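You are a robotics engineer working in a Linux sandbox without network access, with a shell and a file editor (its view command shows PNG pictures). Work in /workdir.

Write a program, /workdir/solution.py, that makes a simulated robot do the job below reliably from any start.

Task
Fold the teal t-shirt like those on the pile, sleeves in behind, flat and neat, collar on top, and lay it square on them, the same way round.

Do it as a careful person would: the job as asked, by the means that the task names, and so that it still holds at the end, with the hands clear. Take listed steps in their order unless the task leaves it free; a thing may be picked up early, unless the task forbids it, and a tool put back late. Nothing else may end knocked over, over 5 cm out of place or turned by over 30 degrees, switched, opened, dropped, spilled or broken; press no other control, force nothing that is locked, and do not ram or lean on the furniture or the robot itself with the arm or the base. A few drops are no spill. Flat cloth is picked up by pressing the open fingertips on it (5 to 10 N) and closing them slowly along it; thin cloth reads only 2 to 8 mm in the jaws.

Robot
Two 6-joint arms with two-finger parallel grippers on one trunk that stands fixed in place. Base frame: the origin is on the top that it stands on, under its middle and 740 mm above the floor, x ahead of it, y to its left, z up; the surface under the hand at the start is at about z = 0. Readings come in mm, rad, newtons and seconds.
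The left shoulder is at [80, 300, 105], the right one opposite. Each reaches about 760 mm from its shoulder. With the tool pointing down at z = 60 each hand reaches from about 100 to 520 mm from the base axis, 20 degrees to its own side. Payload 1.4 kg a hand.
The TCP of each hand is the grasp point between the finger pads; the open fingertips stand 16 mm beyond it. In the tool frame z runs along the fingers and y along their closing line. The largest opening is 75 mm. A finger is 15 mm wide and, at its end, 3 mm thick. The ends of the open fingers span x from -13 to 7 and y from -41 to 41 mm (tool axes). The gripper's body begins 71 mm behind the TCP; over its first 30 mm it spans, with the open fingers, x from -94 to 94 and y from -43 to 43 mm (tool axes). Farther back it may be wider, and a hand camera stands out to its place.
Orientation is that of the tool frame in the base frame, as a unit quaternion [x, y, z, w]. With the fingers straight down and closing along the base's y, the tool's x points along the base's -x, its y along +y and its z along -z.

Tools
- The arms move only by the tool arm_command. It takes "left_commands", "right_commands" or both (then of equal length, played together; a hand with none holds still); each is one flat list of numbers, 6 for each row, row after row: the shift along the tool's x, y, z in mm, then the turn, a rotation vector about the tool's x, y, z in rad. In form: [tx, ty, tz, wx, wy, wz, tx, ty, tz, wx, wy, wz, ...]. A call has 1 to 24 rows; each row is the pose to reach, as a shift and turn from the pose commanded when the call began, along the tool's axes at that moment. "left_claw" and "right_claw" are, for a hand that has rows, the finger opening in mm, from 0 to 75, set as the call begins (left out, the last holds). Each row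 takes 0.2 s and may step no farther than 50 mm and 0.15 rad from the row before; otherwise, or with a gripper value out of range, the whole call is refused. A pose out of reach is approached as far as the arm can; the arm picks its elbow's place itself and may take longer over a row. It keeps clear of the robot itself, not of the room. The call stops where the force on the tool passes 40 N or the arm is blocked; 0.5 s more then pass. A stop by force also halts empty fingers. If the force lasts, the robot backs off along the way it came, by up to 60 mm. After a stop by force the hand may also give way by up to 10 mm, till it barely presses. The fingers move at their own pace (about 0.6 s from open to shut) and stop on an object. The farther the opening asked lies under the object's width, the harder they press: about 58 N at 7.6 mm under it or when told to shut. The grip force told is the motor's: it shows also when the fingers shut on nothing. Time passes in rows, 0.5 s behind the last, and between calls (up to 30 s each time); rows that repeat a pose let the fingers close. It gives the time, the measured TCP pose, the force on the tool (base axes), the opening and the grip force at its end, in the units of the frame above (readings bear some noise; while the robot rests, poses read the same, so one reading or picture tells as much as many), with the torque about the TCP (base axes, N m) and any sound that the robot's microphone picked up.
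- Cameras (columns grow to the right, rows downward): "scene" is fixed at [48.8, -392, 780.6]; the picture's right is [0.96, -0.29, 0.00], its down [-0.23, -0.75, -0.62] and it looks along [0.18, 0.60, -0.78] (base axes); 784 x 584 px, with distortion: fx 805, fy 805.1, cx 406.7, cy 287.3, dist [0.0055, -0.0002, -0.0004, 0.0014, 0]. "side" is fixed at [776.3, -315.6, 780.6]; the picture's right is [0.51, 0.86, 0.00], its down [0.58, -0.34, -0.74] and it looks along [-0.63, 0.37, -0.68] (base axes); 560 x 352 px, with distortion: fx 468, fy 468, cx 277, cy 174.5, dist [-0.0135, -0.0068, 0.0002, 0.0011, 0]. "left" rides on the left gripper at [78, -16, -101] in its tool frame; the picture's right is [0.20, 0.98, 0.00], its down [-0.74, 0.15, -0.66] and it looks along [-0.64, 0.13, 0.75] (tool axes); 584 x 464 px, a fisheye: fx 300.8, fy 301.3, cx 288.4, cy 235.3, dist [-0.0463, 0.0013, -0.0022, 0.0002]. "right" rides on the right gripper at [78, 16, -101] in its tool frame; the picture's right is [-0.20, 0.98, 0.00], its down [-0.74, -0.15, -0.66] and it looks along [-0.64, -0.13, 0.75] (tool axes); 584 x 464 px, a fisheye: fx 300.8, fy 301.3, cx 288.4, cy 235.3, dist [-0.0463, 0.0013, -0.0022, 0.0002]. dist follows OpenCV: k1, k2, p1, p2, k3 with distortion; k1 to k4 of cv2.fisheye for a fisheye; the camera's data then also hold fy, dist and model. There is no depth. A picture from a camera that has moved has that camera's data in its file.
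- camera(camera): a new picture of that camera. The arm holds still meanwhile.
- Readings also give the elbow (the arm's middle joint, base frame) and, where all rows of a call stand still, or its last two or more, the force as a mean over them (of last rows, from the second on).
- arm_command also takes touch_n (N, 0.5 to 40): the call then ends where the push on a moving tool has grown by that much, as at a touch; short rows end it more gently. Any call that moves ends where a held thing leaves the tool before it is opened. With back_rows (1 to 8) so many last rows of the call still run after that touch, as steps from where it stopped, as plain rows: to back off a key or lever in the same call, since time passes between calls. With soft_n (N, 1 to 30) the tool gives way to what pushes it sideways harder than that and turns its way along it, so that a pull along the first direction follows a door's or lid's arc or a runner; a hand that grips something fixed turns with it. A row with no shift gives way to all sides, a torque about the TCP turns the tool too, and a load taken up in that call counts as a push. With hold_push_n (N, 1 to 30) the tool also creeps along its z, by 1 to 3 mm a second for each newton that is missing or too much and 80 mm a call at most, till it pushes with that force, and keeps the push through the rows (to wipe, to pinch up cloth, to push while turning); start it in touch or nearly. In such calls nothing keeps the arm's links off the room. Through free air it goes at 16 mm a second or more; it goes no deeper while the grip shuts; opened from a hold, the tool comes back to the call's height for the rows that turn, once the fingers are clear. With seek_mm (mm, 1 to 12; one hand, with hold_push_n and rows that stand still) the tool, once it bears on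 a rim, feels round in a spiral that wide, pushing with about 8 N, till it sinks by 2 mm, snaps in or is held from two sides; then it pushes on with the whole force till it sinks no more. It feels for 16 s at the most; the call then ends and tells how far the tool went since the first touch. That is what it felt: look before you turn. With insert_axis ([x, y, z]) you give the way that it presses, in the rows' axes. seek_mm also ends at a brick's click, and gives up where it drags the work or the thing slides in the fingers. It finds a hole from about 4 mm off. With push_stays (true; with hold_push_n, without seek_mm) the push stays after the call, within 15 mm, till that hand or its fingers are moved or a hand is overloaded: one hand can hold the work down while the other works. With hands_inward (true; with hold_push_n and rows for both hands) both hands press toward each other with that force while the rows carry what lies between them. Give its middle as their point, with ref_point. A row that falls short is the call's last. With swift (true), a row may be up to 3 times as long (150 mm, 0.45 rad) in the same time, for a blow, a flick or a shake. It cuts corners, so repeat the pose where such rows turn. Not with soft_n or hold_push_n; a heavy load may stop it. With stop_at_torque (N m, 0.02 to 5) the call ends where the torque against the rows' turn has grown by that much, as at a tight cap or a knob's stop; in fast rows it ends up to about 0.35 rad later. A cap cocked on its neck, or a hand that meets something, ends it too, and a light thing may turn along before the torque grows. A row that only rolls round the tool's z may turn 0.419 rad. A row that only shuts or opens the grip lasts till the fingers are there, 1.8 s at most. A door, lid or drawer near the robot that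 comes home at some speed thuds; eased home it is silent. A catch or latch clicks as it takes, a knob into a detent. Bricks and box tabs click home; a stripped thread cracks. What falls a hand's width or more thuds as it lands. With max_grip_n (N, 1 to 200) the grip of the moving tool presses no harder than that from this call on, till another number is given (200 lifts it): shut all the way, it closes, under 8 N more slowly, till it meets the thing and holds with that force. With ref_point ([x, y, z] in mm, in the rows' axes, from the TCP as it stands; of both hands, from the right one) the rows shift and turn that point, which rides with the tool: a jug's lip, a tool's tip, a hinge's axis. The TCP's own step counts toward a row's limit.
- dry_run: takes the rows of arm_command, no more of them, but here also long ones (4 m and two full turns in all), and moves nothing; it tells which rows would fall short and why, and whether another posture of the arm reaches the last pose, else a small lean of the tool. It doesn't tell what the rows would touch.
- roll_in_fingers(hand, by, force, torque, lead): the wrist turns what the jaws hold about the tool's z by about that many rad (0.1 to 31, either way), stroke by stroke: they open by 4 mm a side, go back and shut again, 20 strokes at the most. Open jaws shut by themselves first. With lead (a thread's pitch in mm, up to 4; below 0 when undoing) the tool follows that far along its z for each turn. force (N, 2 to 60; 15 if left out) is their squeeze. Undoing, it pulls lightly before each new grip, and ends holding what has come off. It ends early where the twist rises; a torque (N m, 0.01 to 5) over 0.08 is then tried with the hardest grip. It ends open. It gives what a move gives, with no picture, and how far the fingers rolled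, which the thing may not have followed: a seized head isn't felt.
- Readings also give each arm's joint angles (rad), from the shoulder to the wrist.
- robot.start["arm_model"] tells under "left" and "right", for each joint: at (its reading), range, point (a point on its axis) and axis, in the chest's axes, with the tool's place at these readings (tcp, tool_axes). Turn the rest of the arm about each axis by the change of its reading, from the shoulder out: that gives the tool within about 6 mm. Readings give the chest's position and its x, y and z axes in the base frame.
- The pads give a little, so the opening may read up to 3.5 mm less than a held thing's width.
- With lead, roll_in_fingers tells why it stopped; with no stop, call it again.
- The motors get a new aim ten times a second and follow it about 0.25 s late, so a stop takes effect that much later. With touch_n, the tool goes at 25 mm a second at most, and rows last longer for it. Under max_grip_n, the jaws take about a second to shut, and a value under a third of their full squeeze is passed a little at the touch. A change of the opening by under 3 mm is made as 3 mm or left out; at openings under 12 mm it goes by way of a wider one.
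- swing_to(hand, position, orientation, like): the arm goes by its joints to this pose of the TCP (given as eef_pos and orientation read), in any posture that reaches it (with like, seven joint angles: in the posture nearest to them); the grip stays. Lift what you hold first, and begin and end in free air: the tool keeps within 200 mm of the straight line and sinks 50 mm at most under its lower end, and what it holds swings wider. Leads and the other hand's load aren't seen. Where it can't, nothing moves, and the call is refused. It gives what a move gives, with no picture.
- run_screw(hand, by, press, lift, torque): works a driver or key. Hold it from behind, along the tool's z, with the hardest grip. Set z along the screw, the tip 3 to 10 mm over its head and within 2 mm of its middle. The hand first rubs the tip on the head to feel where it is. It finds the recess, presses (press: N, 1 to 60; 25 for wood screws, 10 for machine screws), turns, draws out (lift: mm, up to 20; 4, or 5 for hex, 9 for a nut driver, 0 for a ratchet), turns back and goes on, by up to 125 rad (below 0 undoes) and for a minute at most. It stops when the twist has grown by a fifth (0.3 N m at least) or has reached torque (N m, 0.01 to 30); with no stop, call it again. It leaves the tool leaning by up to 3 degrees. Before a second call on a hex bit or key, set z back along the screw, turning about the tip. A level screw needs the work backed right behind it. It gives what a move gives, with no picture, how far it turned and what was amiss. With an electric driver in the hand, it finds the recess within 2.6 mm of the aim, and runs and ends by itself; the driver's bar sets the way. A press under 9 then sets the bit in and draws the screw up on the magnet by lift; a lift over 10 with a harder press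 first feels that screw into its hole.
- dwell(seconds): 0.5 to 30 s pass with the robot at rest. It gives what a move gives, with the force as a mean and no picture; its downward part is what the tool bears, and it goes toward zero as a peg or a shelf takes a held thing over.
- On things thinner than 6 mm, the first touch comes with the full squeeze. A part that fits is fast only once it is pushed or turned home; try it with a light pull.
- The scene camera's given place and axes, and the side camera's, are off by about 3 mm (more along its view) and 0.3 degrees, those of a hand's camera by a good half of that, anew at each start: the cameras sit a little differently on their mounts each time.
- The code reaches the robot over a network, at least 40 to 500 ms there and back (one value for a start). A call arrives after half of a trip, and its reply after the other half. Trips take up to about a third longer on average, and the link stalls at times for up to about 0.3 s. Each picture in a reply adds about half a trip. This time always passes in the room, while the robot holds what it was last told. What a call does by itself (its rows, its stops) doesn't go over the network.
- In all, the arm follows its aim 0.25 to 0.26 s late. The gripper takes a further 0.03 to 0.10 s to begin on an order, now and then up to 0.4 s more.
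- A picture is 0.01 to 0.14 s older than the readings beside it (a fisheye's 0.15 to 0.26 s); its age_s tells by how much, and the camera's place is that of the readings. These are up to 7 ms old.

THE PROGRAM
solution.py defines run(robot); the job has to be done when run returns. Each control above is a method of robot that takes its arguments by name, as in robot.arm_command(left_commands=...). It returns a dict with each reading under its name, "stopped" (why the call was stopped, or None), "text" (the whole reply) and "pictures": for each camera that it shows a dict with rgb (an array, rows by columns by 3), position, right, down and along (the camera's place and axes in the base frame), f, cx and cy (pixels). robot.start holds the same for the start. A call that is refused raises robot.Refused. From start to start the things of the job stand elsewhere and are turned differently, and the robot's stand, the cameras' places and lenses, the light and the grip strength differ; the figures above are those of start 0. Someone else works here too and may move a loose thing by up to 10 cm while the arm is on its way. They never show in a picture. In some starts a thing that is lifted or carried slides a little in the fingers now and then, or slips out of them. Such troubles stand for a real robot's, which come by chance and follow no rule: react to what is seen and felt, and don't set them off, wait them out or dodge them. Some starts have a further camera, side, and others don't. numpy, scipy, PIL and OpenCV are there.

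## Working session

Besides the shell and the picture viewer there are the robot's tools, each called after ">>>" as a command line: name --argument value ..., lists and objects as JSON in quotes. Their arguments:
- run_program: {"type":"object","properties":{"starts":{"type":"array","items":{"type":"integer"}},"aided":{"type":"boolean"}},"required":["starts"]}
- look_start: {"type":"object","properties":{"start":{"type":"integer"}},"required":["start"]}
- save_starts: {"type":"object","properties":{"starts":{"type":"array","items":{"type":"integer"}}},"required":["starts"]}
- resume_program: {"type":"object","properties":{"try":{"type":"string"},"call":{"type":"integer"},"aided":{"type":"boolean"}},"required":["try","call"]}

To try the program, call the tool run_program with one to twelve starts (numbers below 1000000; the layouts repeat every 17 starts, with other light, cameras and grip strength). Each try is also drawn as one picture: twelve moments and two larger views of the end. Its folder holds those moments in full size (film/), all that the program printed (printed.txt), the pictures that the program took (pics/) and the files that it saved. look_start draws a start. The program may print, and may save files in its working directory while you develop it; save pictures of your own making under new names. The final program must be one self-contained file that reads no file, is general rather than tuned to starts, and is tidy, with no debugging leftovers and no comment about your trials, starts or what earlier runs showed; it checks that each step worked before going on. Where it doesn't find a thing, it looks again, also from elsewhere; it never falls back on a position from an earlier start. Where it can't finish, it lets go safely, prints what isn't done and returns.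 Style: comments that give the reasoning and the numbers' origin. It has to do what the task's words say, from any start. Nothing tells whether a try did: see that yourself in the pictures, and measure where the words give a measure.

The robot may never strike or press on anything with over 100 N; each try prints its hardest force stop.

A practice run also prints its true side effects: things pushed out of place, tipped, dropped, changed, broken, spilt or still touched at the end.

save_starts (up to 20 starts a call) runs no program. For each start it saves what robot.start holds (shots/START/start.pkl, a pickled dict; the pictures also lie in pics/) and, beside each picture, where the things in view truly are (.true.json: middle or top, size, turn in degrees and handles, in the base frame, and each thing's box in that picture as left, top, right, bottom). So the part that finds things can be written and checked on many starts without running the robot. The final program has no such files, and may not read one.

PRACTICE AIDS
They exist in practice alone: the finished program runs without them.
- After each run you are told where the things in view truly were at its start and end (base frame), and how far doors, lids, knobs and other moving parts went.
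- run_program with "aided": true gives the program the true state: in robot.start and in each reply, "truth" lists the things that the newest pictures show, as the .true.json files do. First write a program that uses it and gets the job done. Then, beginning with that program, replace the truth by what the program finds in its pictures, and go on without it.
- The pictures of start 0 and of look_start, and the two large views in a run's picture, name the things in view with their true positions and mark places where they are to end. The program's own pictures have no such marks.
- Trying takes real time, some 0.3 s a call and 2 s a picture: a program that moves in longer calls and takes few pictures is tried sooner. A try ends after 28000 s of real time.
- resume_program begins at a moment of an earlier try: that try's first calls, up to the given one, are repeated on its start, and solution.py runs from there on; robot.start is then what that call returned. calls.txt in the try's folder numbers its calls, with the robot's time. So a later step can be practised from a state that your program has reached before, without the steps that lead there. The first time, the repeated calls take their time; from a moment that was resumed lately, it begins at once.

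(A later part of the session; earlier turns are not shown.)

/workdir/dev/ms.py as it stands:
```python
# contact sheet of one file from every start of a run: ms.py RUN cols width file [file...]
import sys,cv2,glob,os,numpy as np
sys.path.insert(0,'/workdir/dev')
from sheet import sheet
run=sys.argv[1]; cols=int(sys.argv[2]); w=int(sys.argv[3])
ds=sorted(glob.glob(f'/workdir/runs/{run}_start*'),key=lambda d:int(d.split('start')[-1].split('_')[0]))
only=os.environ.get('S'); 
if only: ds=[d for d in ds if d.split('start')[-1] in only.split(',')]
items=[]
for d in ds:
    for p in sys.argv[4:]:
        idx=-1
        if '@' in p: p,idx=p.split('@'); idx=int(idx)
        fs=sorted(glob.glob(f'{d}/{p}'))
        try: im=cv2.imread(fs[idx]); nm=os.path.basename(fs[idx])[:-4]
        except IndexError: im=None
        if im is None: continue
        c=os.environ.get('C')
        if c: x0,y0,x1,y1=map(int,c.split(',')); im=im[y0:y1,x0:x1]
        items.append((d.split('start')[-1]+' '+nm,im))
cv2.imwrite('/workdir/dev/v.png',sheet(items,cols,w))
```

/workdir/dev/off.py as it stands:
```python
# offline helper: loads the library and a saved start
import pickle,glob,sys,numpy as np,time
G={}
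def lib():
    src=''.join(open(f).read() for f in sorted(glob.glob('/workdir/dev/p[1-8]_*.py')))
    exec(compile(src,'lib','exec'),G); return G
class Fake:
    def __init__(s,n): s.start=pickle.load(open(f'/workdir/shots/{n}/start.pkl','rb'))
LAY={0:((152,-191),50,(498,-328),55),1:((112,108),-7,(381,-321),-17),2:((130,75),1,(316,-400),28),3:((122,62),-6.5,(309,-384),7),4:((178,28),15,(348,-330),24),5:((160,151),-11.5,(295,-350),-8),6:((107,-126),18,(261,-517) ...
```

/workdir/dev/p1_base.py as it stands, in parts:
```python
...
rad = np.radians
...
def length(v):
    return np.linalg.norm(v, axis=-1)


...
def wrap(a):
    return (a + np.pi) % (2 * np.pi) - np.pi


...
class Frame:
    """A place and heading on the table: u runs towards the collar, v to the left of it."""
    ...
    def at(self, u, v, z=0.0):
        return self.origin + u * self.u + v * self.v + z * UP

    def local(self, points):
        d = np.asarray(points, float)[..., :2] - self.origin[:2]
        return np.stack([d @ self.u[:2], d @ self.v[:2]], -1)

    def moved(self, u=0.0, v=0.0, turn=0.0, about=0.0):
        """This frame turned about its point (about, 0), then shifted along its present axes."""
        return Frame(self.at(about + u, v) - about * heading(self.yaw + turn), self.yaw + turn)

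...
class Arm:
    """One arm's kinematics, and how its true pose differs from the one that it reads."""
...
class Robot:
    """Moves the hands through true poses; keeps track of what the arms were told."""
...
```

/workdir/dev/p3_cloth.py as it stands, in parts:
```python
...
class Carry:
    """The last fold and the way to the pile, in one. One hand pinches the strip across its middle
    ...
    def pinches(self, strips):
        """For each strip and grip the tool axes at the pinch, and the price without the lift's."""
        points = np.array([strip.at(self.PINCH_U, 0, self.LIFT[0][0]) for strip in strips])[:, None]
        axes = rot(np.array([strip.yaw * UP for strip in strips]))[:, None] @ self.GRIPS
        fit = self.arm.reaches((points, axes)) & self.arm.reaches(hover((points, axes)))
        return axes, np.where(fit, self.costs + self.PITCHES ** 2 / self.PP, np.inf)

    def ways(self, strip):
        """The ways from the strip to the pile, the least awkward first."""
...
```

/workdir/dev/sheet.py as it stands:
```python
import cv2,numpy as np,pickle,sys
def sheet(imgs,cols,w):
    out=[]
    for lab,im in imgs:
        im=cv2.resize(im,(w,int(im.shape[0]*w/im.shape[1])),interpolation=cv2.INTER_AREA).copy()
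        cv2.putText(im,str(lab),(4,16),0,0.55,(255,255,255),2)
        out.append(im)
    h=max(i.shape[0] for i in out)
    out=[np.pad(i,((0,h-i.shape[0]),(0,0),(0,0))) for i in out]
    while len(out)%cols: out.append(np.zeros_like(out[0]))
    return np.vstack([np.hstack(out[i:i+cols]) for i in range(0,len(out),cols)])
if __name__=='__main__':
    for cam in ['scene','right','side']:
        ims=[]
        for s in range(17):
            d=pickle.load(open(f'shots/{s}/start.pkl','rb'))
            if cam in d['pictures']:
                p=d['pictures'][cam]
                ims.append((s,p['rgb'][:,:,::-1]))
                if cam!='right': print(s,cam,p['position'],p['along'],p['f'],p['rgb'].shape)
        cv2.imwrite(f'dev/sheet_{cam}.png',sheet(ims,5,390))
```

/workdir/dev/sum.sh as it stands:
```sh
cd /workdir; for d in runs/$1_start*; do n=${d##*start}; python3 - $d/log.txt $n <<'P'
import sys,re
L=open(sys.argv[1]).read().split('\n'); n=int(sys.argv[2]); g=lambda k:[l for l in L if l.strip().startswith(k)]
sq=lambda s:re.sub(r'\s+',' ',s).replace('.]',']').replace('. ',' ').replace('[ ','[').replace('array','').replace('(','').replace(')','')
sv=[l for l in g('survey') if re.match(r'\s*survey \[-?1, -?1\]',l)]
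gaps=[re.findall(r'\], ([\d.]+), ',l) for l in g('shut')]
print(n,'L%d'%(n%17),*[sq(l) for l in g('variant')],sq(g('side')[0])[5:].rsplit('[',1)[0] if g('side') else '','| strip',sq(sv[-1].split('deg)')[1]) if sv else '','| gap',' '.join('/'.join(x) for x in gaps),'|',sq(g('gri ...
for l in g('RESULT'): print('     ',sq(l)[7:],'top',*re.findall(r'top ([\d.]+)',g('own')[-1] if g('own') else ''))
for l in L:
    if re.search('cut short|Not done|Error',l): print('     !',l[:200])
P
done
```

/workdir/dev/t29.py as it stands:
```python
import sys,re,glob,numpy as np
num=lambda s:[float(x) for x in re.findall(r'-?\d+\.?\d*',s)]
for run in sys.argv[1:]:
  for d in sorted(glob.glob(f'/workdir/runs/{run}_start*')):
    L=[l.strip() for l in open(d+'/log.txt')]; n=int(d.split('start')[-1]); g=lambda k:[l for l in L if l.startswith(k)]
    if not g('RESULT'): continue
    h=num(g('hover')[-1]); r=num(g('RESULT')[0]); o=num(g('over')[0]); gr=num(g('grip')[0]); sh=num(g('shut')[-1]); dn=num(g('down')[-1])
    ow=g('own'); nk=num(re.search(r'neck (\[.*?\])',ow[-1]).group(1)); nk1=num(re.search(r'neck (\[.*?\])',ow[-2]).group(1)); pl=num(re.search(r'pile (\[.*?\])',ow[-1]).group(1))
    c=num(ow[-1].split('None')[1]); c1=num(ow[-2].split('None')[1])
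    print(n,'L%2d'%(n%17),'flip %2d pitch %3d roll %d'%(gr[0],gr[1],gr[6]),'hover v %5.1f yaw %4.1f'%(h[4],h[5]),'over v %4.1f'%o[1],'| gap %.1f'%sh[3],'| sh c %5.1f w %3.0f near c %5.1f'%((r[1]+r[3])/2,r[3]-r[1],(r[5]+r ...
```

>>> run_program --starts '[1020,1032,1027,1084,1037,1049,1044,1050,1088,1100,1054,1066]' --aided true

```text
start 1020: the program ran to its end; ended at 116 s after 66 calls; force stops 0; side effects: none; picture: runs/042_start1020/film.png
truly, at the start (base frame, mm): teal t-shirt middle [302.0, -14.0, 2.0], its own corners (two of the hem, then the upper outer ends) [[25.0, -83.0, 2.0], [279.0, -299.0, 2.0], [568.0, -90.0, 3.0], [183.0, 236.0, 3.0]], the middle of its top edge [433.0, 140.0, 2.0], 100% lying open; folded yellow t-shirt middle [498.0, -328.0, 31.0], turned -35.0 degrees; folded red t-shirt middle [507.0, -318.0, 10.0], turned -37.0 degrees; starch tin middle [177.0, 559.0, 159.0], turned -45.0 degrees
truly, at the end (base frame, mm): teal t-shirt middle [494.0, -331.0, 60.0], its own corners (two of the hem, then the upper outer ends) [[538.0, -267.0, 50.0], [539.0, -273.0, 60.0], [488.0, -244.0, 55.0], [566.0, -291.0, 67.0]], the middle of its top edge [552.0, -246.0, 43.0], 25% lying open; folded yellow t-shirt middle [498.0, -328.0, 31.0], turned -35.0 degrees; starch tin middle [177.0, 559.0, 159.0], turned -45.0 degrees; folded red t-shirt middle [507.0, -318.0, 10.0], turned -37.0 degrees

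start 1032: the program ran to its end; ended at 108 s after 65 calls; force stops 0; side effects: none; picture: runs/042_start1032/film.png
truly, at the start (base frame, mm): teal t-shirt middle [280.0, -7.0, 2.0], its own corners (two of the hem, then the upper outer ends) [[13.0, -108.0, 2.0], [290.0, -292.0, 2.0], [553.0, -51.0, 3.0], [133.0, 228.0, 3.0]], the middle of its top edge [392.0, 162.0, 2.0], 100% lying open; folded yellow t-shirt middle [421.0, -280.0, 31.0], turned -24.0 degrees; folded red t-shirt middle [431.0, -273.0, 10.0], turned -27.0 degrees; starch tin middle [177.0, 559.0, 159.0], turned -45.0 degrees
truly, at the end (base frame, mm): teal t-shirt middle [420.0, -286.0, 59.0], its own corners (two of the hem, then the upper outer ends) [[434.0, -222.0, 54.0], [437.0, -220.0, 61.0], [392.0, -207.0, 58.0], [487.0, -242.0, 70.0]], the middle of its top edge [469.0, -183.0, 50.0], 25% lying open; folded yellow t-shirt middle [421.0, -280.0, 31.0], turned -24.0 degrees; folded red t-shirt middle [431.0, -273.0, 10.0], turned -27.0 degrees; starch tin middle [177.0, 559.0, 159.0], turned -45.0 degrees; soap tin middle [85.0, 651.0, 139.0], turned -45.0 degrees

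start 1027: the program ran to its end; ended at 76 s after 48 calls; force stops 0; side effects: none; picture: runs/042_start1027/film.png
truly, at the start (base frame, mm): teal t-shirt middle [353.0, 84.0, 2.0], its own corners (two of the hem, then the upper outer ends) [[89.0, -23.0, 2.0], [364.0, -193.0, 7.0], [628.0, 45.0, 3.0], [202.0, 316.0, 2.0]], the middle of its top edge [462.0, 255.0, 2.0], 100% lying open; folded yellow t-shirt middle [423.0, -302.0, 31.0], turned -16.0 degrees; folded red t-shirt middle [435.0, -297.0, 10.0], turned -18.0 degrees; starch tin middle [177.0, 559.0, 159.0], turned -45.0 degrees
truly, at the end (base frame, mm): teal t-shirt middle [361.0, 88.0, 8.0], its own corners (two of the hem, then the upper outer ends) [[237.0, -101.0, 7.0], [221.0, -85.0, 2.0], [414.0, 214.0, 1.0], [476.0, 175.0, 6.0]], the middle of its top edge [477.0, 240.0, 2.0], 45% lying open; folded yellow t-shirt middle [423.0, -302.0, 31.0], turned -16.0 degrees; folded red t-shirt middle [435.0, -297.0, 10.0], turned -18.0 degrees; starch tin middle [177.0, 559.0, 159.0], turned -45.0 degrees; soap tin middle [85.0, 651.0, 139.0], turned -45.0 degrees

start 1084: the program ran to its end; ended at 100 s after 65 calls; force stops 0; side effects: none; picture: runs/042_start1084/film.png
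truly, at the start (base frame, mm): teal t-shirt middle [337.0, 104.0, 2.0], its own corners (two of the hem, then the upper outer ends) [[53.0, 81.0, 2.0], [269.0, -172.0, 2.0], [588.0, -14.0, 3.0], [261.0, 370.0, 3.0]], the middle of its top edge [491.0, 236.0, 2.0], 100% lying open; folded yellow t-shirt middle [475.0, -335.0, 31.0], turned -13.0 degrees; folded red t-shirt middle [487.0, -330.0, 10.0], turned -16.0 degrees; starch tin middle [177.0, 559.0, 159.0], turned -45.0 degrees
truly, at the end (base frame, mm): teal t-shirt middle [471.0, -341.0, 57.0], its own corners (two of the hem, then the upper outer ends) [[481.0, -289.0, 56.0], [469.0, -275.0, 55.0], [428.0, -254.0, 43.0], [547.0, -297.0, 58.0]], the middle of its top edge [487.0, -220.0, 40.0], 27% lying open; folded yellow t-shirt middle [475.0, -335.0, 31.0], turned -13.0 degrees; folded red t-shirt middle [487.0, -330.0, 10.0], turned -16.0 degrees; starch tin middle [177.0, 559.0, 159.0], turned -45.0 degrees; soap tin middle [85.0, 651.0, 139.0], turned -45.0 degrees

start 1037: the program ran to its end; ended at 100 s after 66 calls; force stops 0; side effects: none; picture: runs/042_start1037/film.png
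truly, at the start (base frame, mm): teal t-shirt middle [302.0, -14.0, 2.0], its own corners (two of the hem, then the upper outer ends) [[25.0, -83.0, 2.0], [279.0, -299.0, 2.0], [568.0, -90.0, 3.0], [183.0, 236.0, 3.0]], the middle of its top edge [433.0, 140.0, 2.0], 100% lying open; folded yellow t-shirt middle [498.0, -328.0, 31.0], turned -35.0 degrees; folded red t-shirt middle [507.0, -318.0, 10.0], turned -37.0 degrees; starch tin middle [177.0, 559.0, 159.0], turned -45.0 degrees
truly, at the end (base frame, mm): teal t-shirt middle [497.0, -334.0, 59.0], its own corners (two of the hem, then the upper outer ends) [[536.0, -275.0, 53.0], [554.0, -286.0, 48.0], [476.0, -254.0, 62.0], [579.0, -299.0, 60.0]], the middle of its top edge [574.0, -245.0, 56.0], 25% lying open; folded yellow t-shirt middle [498.0, -328.0, 31.0], turned -35.0 degrees; starch tin middle [177.0, 559.0, 159.0], turned -45.0 degrees; folded red t-shirt middle [507.0, -318.0, 10.0], turned -37.0 degrees; soap tin middle [85.0, 651.0, 139.0], turned -45.0 degrees

start 1049: the program ran to its end; ended at 94 s after 65 calls; force stops 0; side effects: none; picture: runs/042_start1049/film.png
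truly, at the start (base frame, mm): teal t-shirt middle [280.0, -7.0, 2.0], its own corners (two of the hem, then the upper outer ends) [[13.0, -108.0, 2.0], [290.0, -292.0, 2.0], [553.0, -51.0, 3.0], [133.0, 228.0, 3.0]], the middle of its top edge [392.0, 162.0, 2.0], 100% lying open; folded yellow t-shirt middle [421.0, -280.0, 31.0], turned -24.0 degrees; folded red t-shirt middle [431.0, -273.0, 10.0], turned -27.0 degrees; starch tin middle [177.0, 559.0, 159.0], turned -45.0 degrees
truly, at the end (base frame, mm): teal t-shirt middle [428.0, -280.0, 59.0], its own corners (two of the hem, then the upper outer ends) [[437.0, -222.0, 52.0], [449.0, -225.0, 49.0], [399.0, -198.0, 61.0], [493.0, -222.0, 54.0]], the middle of its top edge [501.0, -187.0, 60.0], 26% lying open; folded yellow t-shirt middle [421.0, -280.0, 31.0], turned -24.0 degrees; folded red t-shirt middle [431.0, -273.0, 10.0], turned -27.0 degrees; starch tin middle [177.0, 559.0, 159.0], turned -45.0 degrees; soap tin middle [85.0, 651.0, 139.0], turned -45.0 degrees

start 1044: the program ran to its end; ended at 109 s after 65 calls; force stops 0; side effects: none; picture: runs/042_start1044/film.png
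truly, at the start (base frame, mm): teal t-shirt middle [353.0, 84.0, 2.0], its own corners (two of the hem, then the upper outer ends) [[89.0, -23.0, 2.0], [364.0, -193.0, 7.0], [628.0, 45.0, 3.0], [202.0, 316.0, 2.0]], the middle of its top edge [462.0, 255.0, 2.0], 100% lying open; folded yellow t-shirt middle [423.0, -302.0, 31.0], turned -16.0 degrees; folded red t-shirt middle [435.0, -297.0, 10.0], turned -18.0 degrees; starch tin middle [177.0, 559.0, 159.0], turned -45.0 degrees
truly, at the end (base frame, mm): teal t-shirt middle [426.0, -312.0, 58.0], its own corners (two of the hem, then the upper outer ends) [[443.0, -233.0, 46.0], [448.0, -227.0, 50.0], [397.0, -245.0, 58.0], [470.0, -271.0, 64.0]], the middle of its top edge [456.0, -203.0, 43.0], 25% lying open; folded yellow t-shirt middle [423.0, -302.0, 31.0], turned -16.0 degrees; folded red t-shirt middle [435.0, -297.0, 10.0], turned -18.0 degrees; starch tin middle [177.0, 559.0, 159.0], turned -45.0 degrees; soap tin middle [85.0, 651.0, 139.0], turned -45.0 degrees

start 1050: the program ran to its end; ended at 101 s after 65 calls; force stops 0; side effects: none; picture: runs/042_start1050/film.png
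truly, at the start (base frame, mm): teal t-shirt middle [337.0, 104.0, 2.0], its own corners (two of the hem, then the upper outer ends) [[53.0, 81.0, 2.0], [269.0, -172.0, 2.0], [588.0, -14.0, 3.0], [261.0, 370.0, 3.0]], the middle of its top edge [491.0, 236.0, 2.0], 100% lying open; folded yellow t-shirt middle [475.0, -335.0, 31.0], turned -13.0 degrees; folded red t-shirt middle [487.0, -330.0, 10.0], turned -16.0 degrees
truly, at the end (base frame, mm): teal t-shirt middle [478.0, -340.0, 59.0], its own corners (two of the hem, then the upper outer ends) [[481.0, -288.0, 57.0], [489.0, -280.0, 50.0], [435.0, -263.0, 61.0], [541.0, -282.0, 60.0]], the middle of its top edge [512.0, -227.0, 46.0], 27% lying open; folded yellow t-shirt middle [475.0, -335.0, 31.0], turned -13.0 degrees; folded red t-shirt middle [487.0, -330.0, 10.0], turned -16.0 degrees

start 1088: the program ran to its end; ended at 128 s after 66 calls; force stops 0; side effects: none; picture: runs/042_start1088/film.png
truly, at the start (base frame, mm): teal t-shirt middle [302.0, -14.0, 2.0], its own corners (two of the hem, then the upper outer ends) [[25.0, -83.0, 2.0], [279.0, -299.0, 2.0], [568.0, -90.0, 3.0], [183.0, 236.0, 3.0]], the middle of its top edge [433.0, 140.0, 2.0], 100% lying open; folded yellow t-shirt middle [498.0, -328.0, 31.0], turned -35.0 degrees; folded red t-shirt middle [507.0, -318.0, 10.0], turned -37.0 degrees; starch tin middle [177.0, 559.0, 159.0], turned -45.0 degrees
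truly, at the end (base frame, mm): teal t-shirt middle [502.0, -332.0, 59.0], its own corners (two of the hem, then the upper outer ends) [[544.0, -271.0, 44.0], [545.0, -256.0, 52.0], [476.0, -248.0, 51.0], [579.0, -316.0, 64.0]], the middle of its top edge [568.0, -247.0, 45.0], 25% lying open; folded yellow t-shirt middle [498.0, -328.0, 31.0], turned -35.0 degrees; starch tin middle [177.0, 559.0, 159.0], turned -45.0 degrees; folded red t-shirt middle [507.0, -318.0, 10.0], turned -37.0 degrees; soap tin middle [85.0, 651.0, 139.0], turned -45.0 degrees

start 1100: the program ran to its end; ended at 120 s after 65 calls; force stops 0; side effects: none; picture: runs/042_start1100/film.png
truly, at the start (base frame, mm): teal t-shirt middle [280.0, -7.0, 2.0], its own corners (two of the hem, then the upper outer ends) [[13.0, -108.0, 2.0], [290.0, -292.0, 2.0], [553.0, -51.0, 3.0], [133.0, 228.0, 3.0]], the middle of its top edge [392.0, 162.0, 2.0], 100% lying open; folded yellow t-shirt middle [421.0, -280.0, 31.0], turned -24.0 degrees; folded red t-shirt middle [431.0, -273.0, 10.0], turned -27.0 degrees; starch tin middle [177.0, 559.0, 159.0], turned -45.0 degrees
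truly, at the end (base frame, mm): teal t-shirt middle [423.0, -290.0, 59.0], its own corners (two of the hem, then the upper outer ends) [[448.0, -243.0, 47.0], [442.0, -229.0, 57.0], [394.0, -212.0, 46.0], [491.0, -244.0, 65.0]], the middle of its top edge [478.0, -184.0, 43.0], 26% lying open; folded yellow t-shirt middle [421.0, -280.0, 31.0], turned -24.0 degrees; folded red t-shirt middle [431.0, -273.0, 10.0], turned -27.0 degrees; starch tin middle [177.0, 559.0, 159.0], turned -45.0 degrees

start 1054: the program ran to its end; ended at 102 s after 65 calls; force stops 0; side effects: none; picture: runs/042_start1054/film.png
truly, at the start (base frame, mm): teal t-shirt middle [302.0, -14.0, 2.0], its own corners (two of the hem, then the upper outer ends) [[25.0, -83.0, 2.0], [279.0, -299.0, 2.0], [568.0, -90.0, 3.0], [183.0, 236.0, 3.0]], the middle of its top edge [433.0, 140.0, 2.0], 100% lying open; folded yellow t-shirt middle [498.0, -328.0, 31.0], turned -35.0 degrees; folded red t-shirt middle [507.0, -318.0, 10.0], turned -37.0 degrees
truly, at the end (base frame, mm): teal t-shirt middle [498.0, -333.0, 58.0], its own corners (two of the hem, then the upper outer ends) [[541.0, -294.0, 51.0], [524.0, -289.0, 58.0], [499.0, -262.0, 51.0], [574.0, -301.0, 58.0]], the middle of its top edge [572.0, -236.0, 40.0], 26% lying open; folded yellow t-shirt middle [498.0, -328.0, 31.0], turned -35.0 degrees; folded red t-shirt middle [507.0, -318.0, 10.0], turned -37.0 degrees

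start 1066: the program ran to its end; ended at 118 s after 66 calls; force stops 0; side effects: none; picture: runs/042_start1066/film.png
truly, at the start (base frame, mm): teal t-shirt middle [280.0, -7.0, 2.0], its own corners (two of the hem, then the upper outer ends) [[13.0, -108.0, 2.0], [290.0, -292.0, 2.0], [553.0, -51.0, 3.0], [133.0, 228.0, 3.0]], the middle of its top edge [392.0, 162.0, 2.0], 100% lying open; folded yellow t-shirt middle [421.0, -280.0, 31.0], turned -24.0 degrees; folded red t-shirt middle [431.0, -273.0, 10.0], turned -27.0 degrees; starch tin middle [177.0, 559.0, 159.0], turned -45.0 degrees
truly, at the end (base frame, mm): teal t-shirt middle [417.0, -290.0, 59.0], its own corners (two of the hem, then the upper outer ends) [[444.0, -225.0, 51.0], [448.0, -235.0, 49.0], [394.0, -212.0, 56.0], [476.0, -244.0, 52.0]], the middle of its top edge [465.0, -182.0, 43.0], 26% lying open; folded yellow t-shirt middle [421.0, -280.0, 31.0], turned -24.0 degrees; folded red t-shirt middle [431.0, -273.0, 10.0], turned -27.0 degrees; starch tin middle [177.0, 559.0, 159.0], turned -45.0 degrees; soap tin middle [85.0, 651.0, 139.0], turned -45.0 degrees
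```

```bash
cd /workdir/dev; sh sum.sh 042; python3 t29.py 042; python3 ms.py 042 4 400 end.png
```

```text
1020 L0 variant base -1 [0 0] 0.0  | strip  81.27922 84.9 [[-67., -91], [68., 85]] | gap 4.2/3.8 3.4/3.8 7.2 |  flip -1 pitch 6 0 10 30 60 50 30 40 40
      [-113.1 -87.6] [108.9 108.8] near [[-103.0, -82.0], [-95.0, 65.0]] turn 4.9 match 84.3 out 0 113.5 top 83.0
1027 L7 variant base -1 [0 0] 0.0  | strip  84.00717 87.6 [[-66., -88], [64., 91]] | gap 4.3/3.6 4.0/4.0 | 
     ! Not done: 2 of 2 sides are folded, and the shirt is not on the pile (the hands can't reach the places to pinch)
1032 L12 variant base -1 [0 -0] 0.0  | strip  82.75159 87.6 [[-70., -84], [69., 88]] | gap 4.1/3.6 3.9/3.9 6.8 |  flip -1 pitch 6 0 20 30 50 40 20 40 40
      [-114.7 -85.4] [117 92.2] near [[-107.0, -87.0], [-110.0, 75.0]] turn 2.3 match 86.2 out 0 105.6 top 87.0
1037 L0 variant pitch -1 [-0 -30] 5.0  | strip  92.61769 89.3 [[-70., -89], [69., 90]] | gap 3.1/2.9 3.6/3.6 8.2 |  flip -1 pitch 30 0 10 30 40 30 20 40 40
      [-114.9 -94.1] [119 85.5] near [[-104.0, -88.0], [-116.0, 70.0]] turn 0.5 match 82.6 out 0 98.0 top 88.0
1044 L7 variant pitch -1 [0 -30] 0.0  | strip  85.029915 87.3 [[-72., -85], [71., 84]] | gap 4.3/3.5 2.3/3.1 6.2 |  flip -1 pitch 30 10 20 40 20 0 20 40 40
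      [-112.2 -95.9] [110.4 83 ] near [[-103.0, -77.0], [-102.0, 76.0]] turn -0.2 match 89.0 out 0 106.4 top 81.0
1049 L12 variant pitch -1 [0 0] 0.0  | strip  92.83067 90.4 [[-68., -89], [70., 95]] | gap 4.4/3.3 4.1/3.7 5.2 |  flip -1 pitch 24 0 20 30 30 20 20 40 40
      [-111.5 -100.9] [117 79.3] near [[-110.0, -97.0], [-101.0, 82.0]] turn 1.1 match 80.6 out 0 91.8 top 87.0
1050 L13 variant pitch -1 [-0 -90] 10.0  | strip  86.29995 87.2 [[-63., -88], [66., 92]] | gap 3.0/3.5 3.0/3.5 6.1 |  flip -1 pitch 30 10 20 40 30/-5 20 20 40 40
      [-108 -89.3] [117.7 89.7] near [[-104.0, -87.0], [-107.0, 69.0]] turn 1.5 match 88.1 out 0 99.1 top 83.0
1054 L0 variant tow -1 [0 -60] 0.0  | strip  79.85299 93.2 [[-63., -86], [64., 84]] | gap 4.2/3.9 4.5/3.4 7.8 |  flip -1 pitch 6 0 10 30 60 60 30 40 40
      [-114.8 -85.9] [124.2 86 ] near [[-120.0, -77.0], [-116.0, 67.0]] turn 0.9 match 84.7 out 0 99.4 top 80.0
1066 L12 variant tow 1 [0 60] 5.0  | strip  81.444756 79.7 [[70., 86], [-69., -85]] | gap 3.9/3.3 3.3/3.9 7.2 |  flip -1 pitch 6 0 20 30 50 40 20 40 40
      [-120.3 -88.6] [117.3 102.9] near [[-119.0, -73.0], [-110.0, 75.0]] turn 4.5 match 88.2 out 0 115.7 top 83.0
1084 L13 variant base -1 [0 -90] 0.0  | strip  81.479385 83.7 [[-65., -91], [67., 86]] | gap 4.0/3.8 3.4/3.6 7.8 |  flip -1 pitch 6 10 20 40 80 70 40/-5 20 20
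      [-118.6 -83.6] [125.5 96.1] near [[-116.0, -83.0], [-119.0, 73.0]] turn 4.2 match 77.5 out 0 97.9 top 77.0
1088 L0 variant pitch -1 [-0 0] 0.0  | strip  82.686386 85.4 [[-66., -88], [65., 90]] | gap 2.9/3.0 3.8/3.8 8.3 |  flip -1 pitch 24 0 20 30 40/-5 30/-5 20 40 40
      [-106.7 -87.3] [113.5 85 ] near [[-98.0, -83.0], [-101.0, 74.0]] turn 3.0 match 81.6 out 0 124.5 top 81.0
1100 L12 variant pitch -1 [0 0] 0.0  | strip  82.21019 88.4 [[-67., -81], [67., 88]] | gap 4.2/3.6 3.6/3.6 7.0 |  flip -1 pitch 30 0 20 30 20 10 20 40 40
      [-120.4 -88.2] [120.4 92.5] near [[-112.0, -83.0], [-118.0, 68.0]] turn 5.0 match 84.5 out 0 117.4 top 80.0
1020 L 0 flip -1 pitch   6 roll 50 hover v   0.9 yaw -0.5 over v  3.8 | gap 7.2 | sh c  10.6 w 196 near c  -8.5 neck [98.0, 4.0] strip neck/c 4.0 0.0 c [-5.0, 5.0] pile [-0.0, 3.0]
1032 L12 flip -1 pitch   6 roll 40 hover v  -1.3 yaw -0.6 over v  1.5 | gap 6.8 | sh c   3.4 w 178 near c  -6.0 neck [106.0, 0.0] strip neck/c -6.0 2.0 c [-8.0, 5.0] pile [-2.0, 6.0]
1037 L 0 flip -1 pitch  30 roll 30 hover v   4.5 yaw -1.6 over v  6.6 | gap 8.2 | sh c  -4.3 w 180 near c  -9.0 neck [109.0, -14.0] strip neck/c -7.0 -1.0 c [-7.0, 0.0] pile [-2.0, 3.0]
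1044 L 7 flip -1 pitch  30 roll 0 hover v   0.6 yaw -1.0 over v -1.5 | gap 6.2 | sh c  -6.5 w 179 near c  -0.5 neck [101.0, -9.0] strip neck/c 3.0 -2.0 c [-12.0, -7.0] pile [-3.0, -1.0]
1049 L12 flip -1 pitch  24 roll 20 hover v  -0.8 yaw -1.5 over v  2.1 | gap 5.2 | sh c -10.8 w 180 near c  -7.5 neck [107.0, -36.0] strip neck/c -11.0 -1.0 c [-7.0, -7.0] pile [-10.0, -0.0]
1050 L13 flip -1 pitch  30 roll -5 hover v  -0.1 yaw -0.6 over v  1.0 | gap 6.1 | sh c   0.2 w 179 near c  -9.0 neck [113.0, -11.0] strip neck/c -4.0 2.0 c [-5.0, -2.0] pile [-0.0, 2.0]
1054 L 0 flip -1 pitch   6 roll 60 hover v   3.0 yaw -0.5 over v  3.6 | gap 7.8 | sh c   0.0 w 172 near c  -5.0 neck [115.0, -3.0] strip neck/c 0.0 3.0 c [-7.0, 5.0] pile [-2.0, 7.0]
1066 L12 flip -1 pitch   6 roll 40 hover v  -1.6 yaw -0.1 over v  2.9 | gap 7.2 | sh c   7.2 w 192 near c   1.0 neck [105.0, -2.0] strip neck/c -15.0 -5.0 c [-13.0, 1.0] pile [-2.0, 1.0]
1084 L13 flip -1 pitch   6 roll 70 hover v   2.7 yaw  0.6 over v  2.1 | gap 7.8 | sh c   6.2 w 180 near c  -5.0 neck [113.0, 13.0] strip neck/c 2.0 2.0 c [-8.0, 5.0] pile [-2.0, 2.0]
1088 L 0 flip -1 pitch  24 roll -5 hover v   3.9 yaw -0.6 over v  3.5 | gap 8.3 | sh c  -1.1 w 172 near c  -4.5 neck [99.0, -11.0] strip neck/c -8.0 -1.0 c [-8.0, -3.0] pile [-7.0, 3.0]
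1100 L12 flip -1 pitch  30 roll 10 hover v  -2.4 yaw -0.6 over v -0.1 | gap 7.0 | sh c   2.1 w 181 near c  -7.5 neck [108.0, -11.0] strip neck/c -8.0 2.0 c [-11.0, -2.0] pile [-2.0, 4.0]
```

View /workdir/dev/v.png

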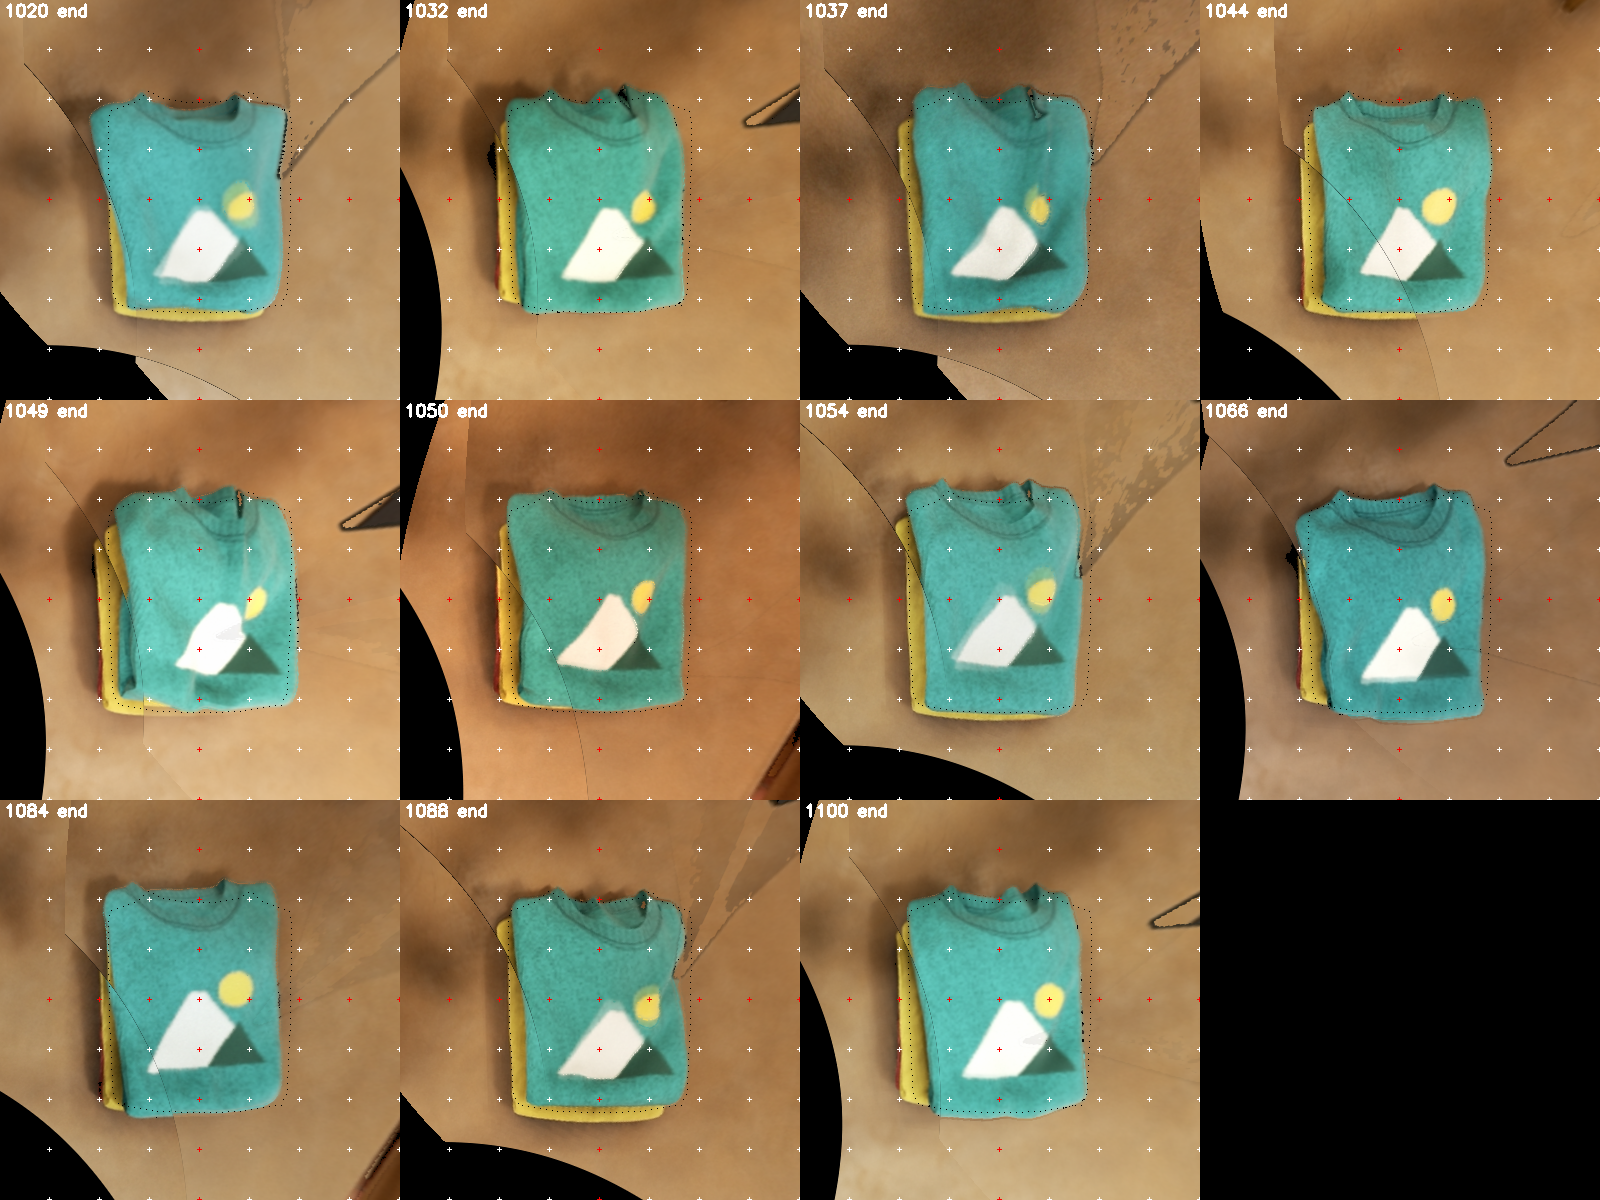

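```bash
cd /workdir; cat runs/042_start1027/log.txt | cut -c1-220; tail -5 runs/042_start1027/calls.txt | cut -c1-300
```

```text
variant base
shirt (226, -106, 57.8 deg) 83.0692 91.4
  pile (426, -297, 75.5 deg) 76.9028 77.9 [35.5 43.8]
  pile (424, -298, 75.4 deg) 80.78195 100.0 [12.  27.4]
side -1 [0. 0.] 0.0 [72.5 88. ] 14.0
 plan True [('right', 1, [314.0, -102.0, 3.0], 55, 0), ('left', 7, [506.0, 173.0, 3.0], 55, 10)]
  hover 1.5 87.1 1314 [-0.6  0.6] -0.1
   hov [[-3, 161], [0, -163], [342, -260], [344, 245]] z [2, 7, 3, 2] neck [431  -7] top 16.0 pile [ -61. -271.] None [228.  -6.]
   shut [('right', [-3.0, 0.0, 1.0], 4.3, 7.9), ('left', [-4.0, 0.0, -3.0], 3.6, 7.7)]
   down [('right', [-1.0, 3.0, 2.0], 4.3), ('left', [-4.0, 1.0, 0.0], 3.6)] 33.6
  survey [-1] (248, -114, 56.8 deg) 80.66445 84.7 [array([-56., -69.])]
  survey [] (159, -59, 54.9 deg) 33.63538 42.5 []
   own [[-4, 159], [6, 26], [366, 40], [345, 244]] z [2, 2, 1, 2] neck [421   2] top 25.0 pile [ -61. -249.] None [229.  39.]
side 1 [0. 0.] 0.0 [79. 96.] 42.1
 plan True [('right', 1, [210.0, -29.0, 3.0], 60, 0), ('left', 8, [379.0, 260.0, 3.0], 60, 0)]
  hover 2.7 77.4 1651 [-1.  1.] 0.3
   hov [[-4, 159], [6, 26], [366, 40], [345, 244]] z [2, 2, 1, 2] neck [421   2] top 25.0 pile [ -61. -249.] None [229.  39.]
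   shut [('right', [-2.0, 1.0, 3.0], 4.0, 8.4), ('left', [-2.0, 1.0, -4.0], 4.0, 6.6)]
   down [('right', [1.0, 1.0, 2.0], 4.0), ('left', [2.0, -2.0, -2.0], 4.0)] 60.3
  survey [-1, 1] (229, -101, 55.7 deg) 84.00717 87.6 [array([-66., -88.]), array([64., 91.])]
  survey [-1] (228, -103, 54.5 deg) 22.610304 51.6 [array([-65., -79.])]
   own [[5, -7], [9, 16], [365, 25], [367, -49]] z [7, 2, 1, 6] neck [422 -13] top 27.0 pile [ -57. -273.] None [231.  -3.]
  pile (424, -298, 75.6 deg) 79.7701 100.0 [15.5 27.3]
carry (230, -102, 56.0 deg) 73.9
Not done: 2 of 2 sides are folded, and the shirt is not on the pile (the hands can't reach the places to pinch)
44 72.1 s arm_command
45 72.3 s camera
46 73.9 s arm_command
47 74.1 s camera
48 76.2 s arm_command
```

```bash
cd /workdir/dev; cat > t36.py <<'E'
from off import *
globals().update(lib())
rng=np.random.default_rng(0)
A=Robot(Fake(7)).arms; arm=A['right']
strip=Frame((230,-102),rad(56)); pile=Frame((424,-298),rad(75.6))
for i in range(12):
    arm.error=Arm.ERROR_MEAN+(rng.normal(size=12)*Arm.ERROR_SPREAD*0.7 if i else 0)
    C=Carry(arm,pile); (f,),(c,)=C.pinches([strip])
    W=list(C.ways(strip))
    print(i,'lay ok',np.isfinite(C.costs).sum(),'pinch ok',C.PITCHES[np.isfinite(c)].tolist(),'ways',[(int(C.PITCHES[w.grip]),round(w.cost)) for w in W], 'pinch dist',length(strip.at(206,0)-arm.base).round())
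E
python3 t36.py; ls ../shots | tr '\n' ' '
```

```text
0 lay ok 9 pinch ok [] ways [] pinch dist 466.0
1 lay ok 9 pinch ok [] ways [] pinch dist 466.0
2 lay ok 9 pinch ok [] ways [] pinch dist 466.0
3 lay ok 9 pinch ok [] ways [] pinch dist 466.0
4 lay ok 9 pinch ok [12, 18, 24, 30] ways [(12, 23), (18, 35), (24, 54), (30, 80)] pinch dist 466.0
5 lay ok 9 pinch ok [] ways [] pinch dist 466.0
6 lay ok 10 pinch ok [] ways [] pinch dist 466.0
7 lay ok 8 pinch ok [] ways [] pinch dist 466.0
8 lay ok 9 pinch ok [] ways [] pinch dist 466.0
9 lay ok 9 pinch ok [] ways [] pinch dist 466.0
10 lay ok 9 pinch ok [0, 6, 12, 18, 24] ways [(6, 18), (12, 23), (0, 25), (18, 35), (24, 54)] pinch dist 466.0
11 lay ok 10 pinch ok [] ways [] pinch dist 466.0
0 1 10 11 12 13 14 15 16 2 3 4 5 6 7 8 9 
```

```bash
cd /workdir/dev; cat > t37.py <<'E'
import sys,re,glob,numpy as np
from off import lib
globals().update(lib())
num=lambda s:[float(x) for x in re.findall(r'-?\d+\.?\d*',s)]
rows=[]
for run in sys.argv[1:]:
  for d in sorted(glob.glob(f'/workdir/runs/{run}_start*')):
    try: L=[l.strip() for l in open(d+'/log.txt')]
    except: continue
    n=int(d.split('start')[-1]); g=lambda k:[l for l in L if l.startswith(k)]
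    if not g('carry'): continue
    s=num(g('shirt')[-1]); f=Frame(s[:2],rad(s[2])); sd=num(g('side')[0]); goal=f.moved(sd[1],sd[2],rad(sd[3]),217)
    c=num(g('carry')[0]); st=Frame(c[:2],rad(c[2]))
    e=goal.local(st.at(206,0))-[206,0]; rows.append([n%17,sd[0],sd[2],sd[3],*e,np.degrees(wrap(st.yaw-goal.yaw))])
R=np.array(rows); np.set_printoptions(precision=1,suppress=True)
for name,m in (('no tow',R[:,2]==0),('tow',R[:,2]!=0)):
    print(name,m.sum(),'mean',R[m,4:].mean(0),'sd',R[m,4:].std(0),'min',R[m,4:].min(0),'max',R[m,4:].max(0))
m=R[:,2]!=0
print(np.corrcoef(R[m,3],R[m,6])[0,1],np.polyfit(R[m,3],R[m,6],1),np.polyfit(R[m,2],R[m,5],1))
E
python3 t37.py 036 037 038 039 040 041 042
```

```text
no tow 23 mean [ 1.4 -4.9  0.2] sd [6.5 3.2 1.3] min [-10.1 -10.3  -2.1] max [14.6  3.   2.6]
tow 33 mean [ 2.6 -0.7  0.5] sd [4.5 5.9 1.1] min [ -4.6 -11.3  -2.4] max [14.9 12.5  2.8]
0.1905350346013769 [0.  0.2] [-0.  -1.1]
```

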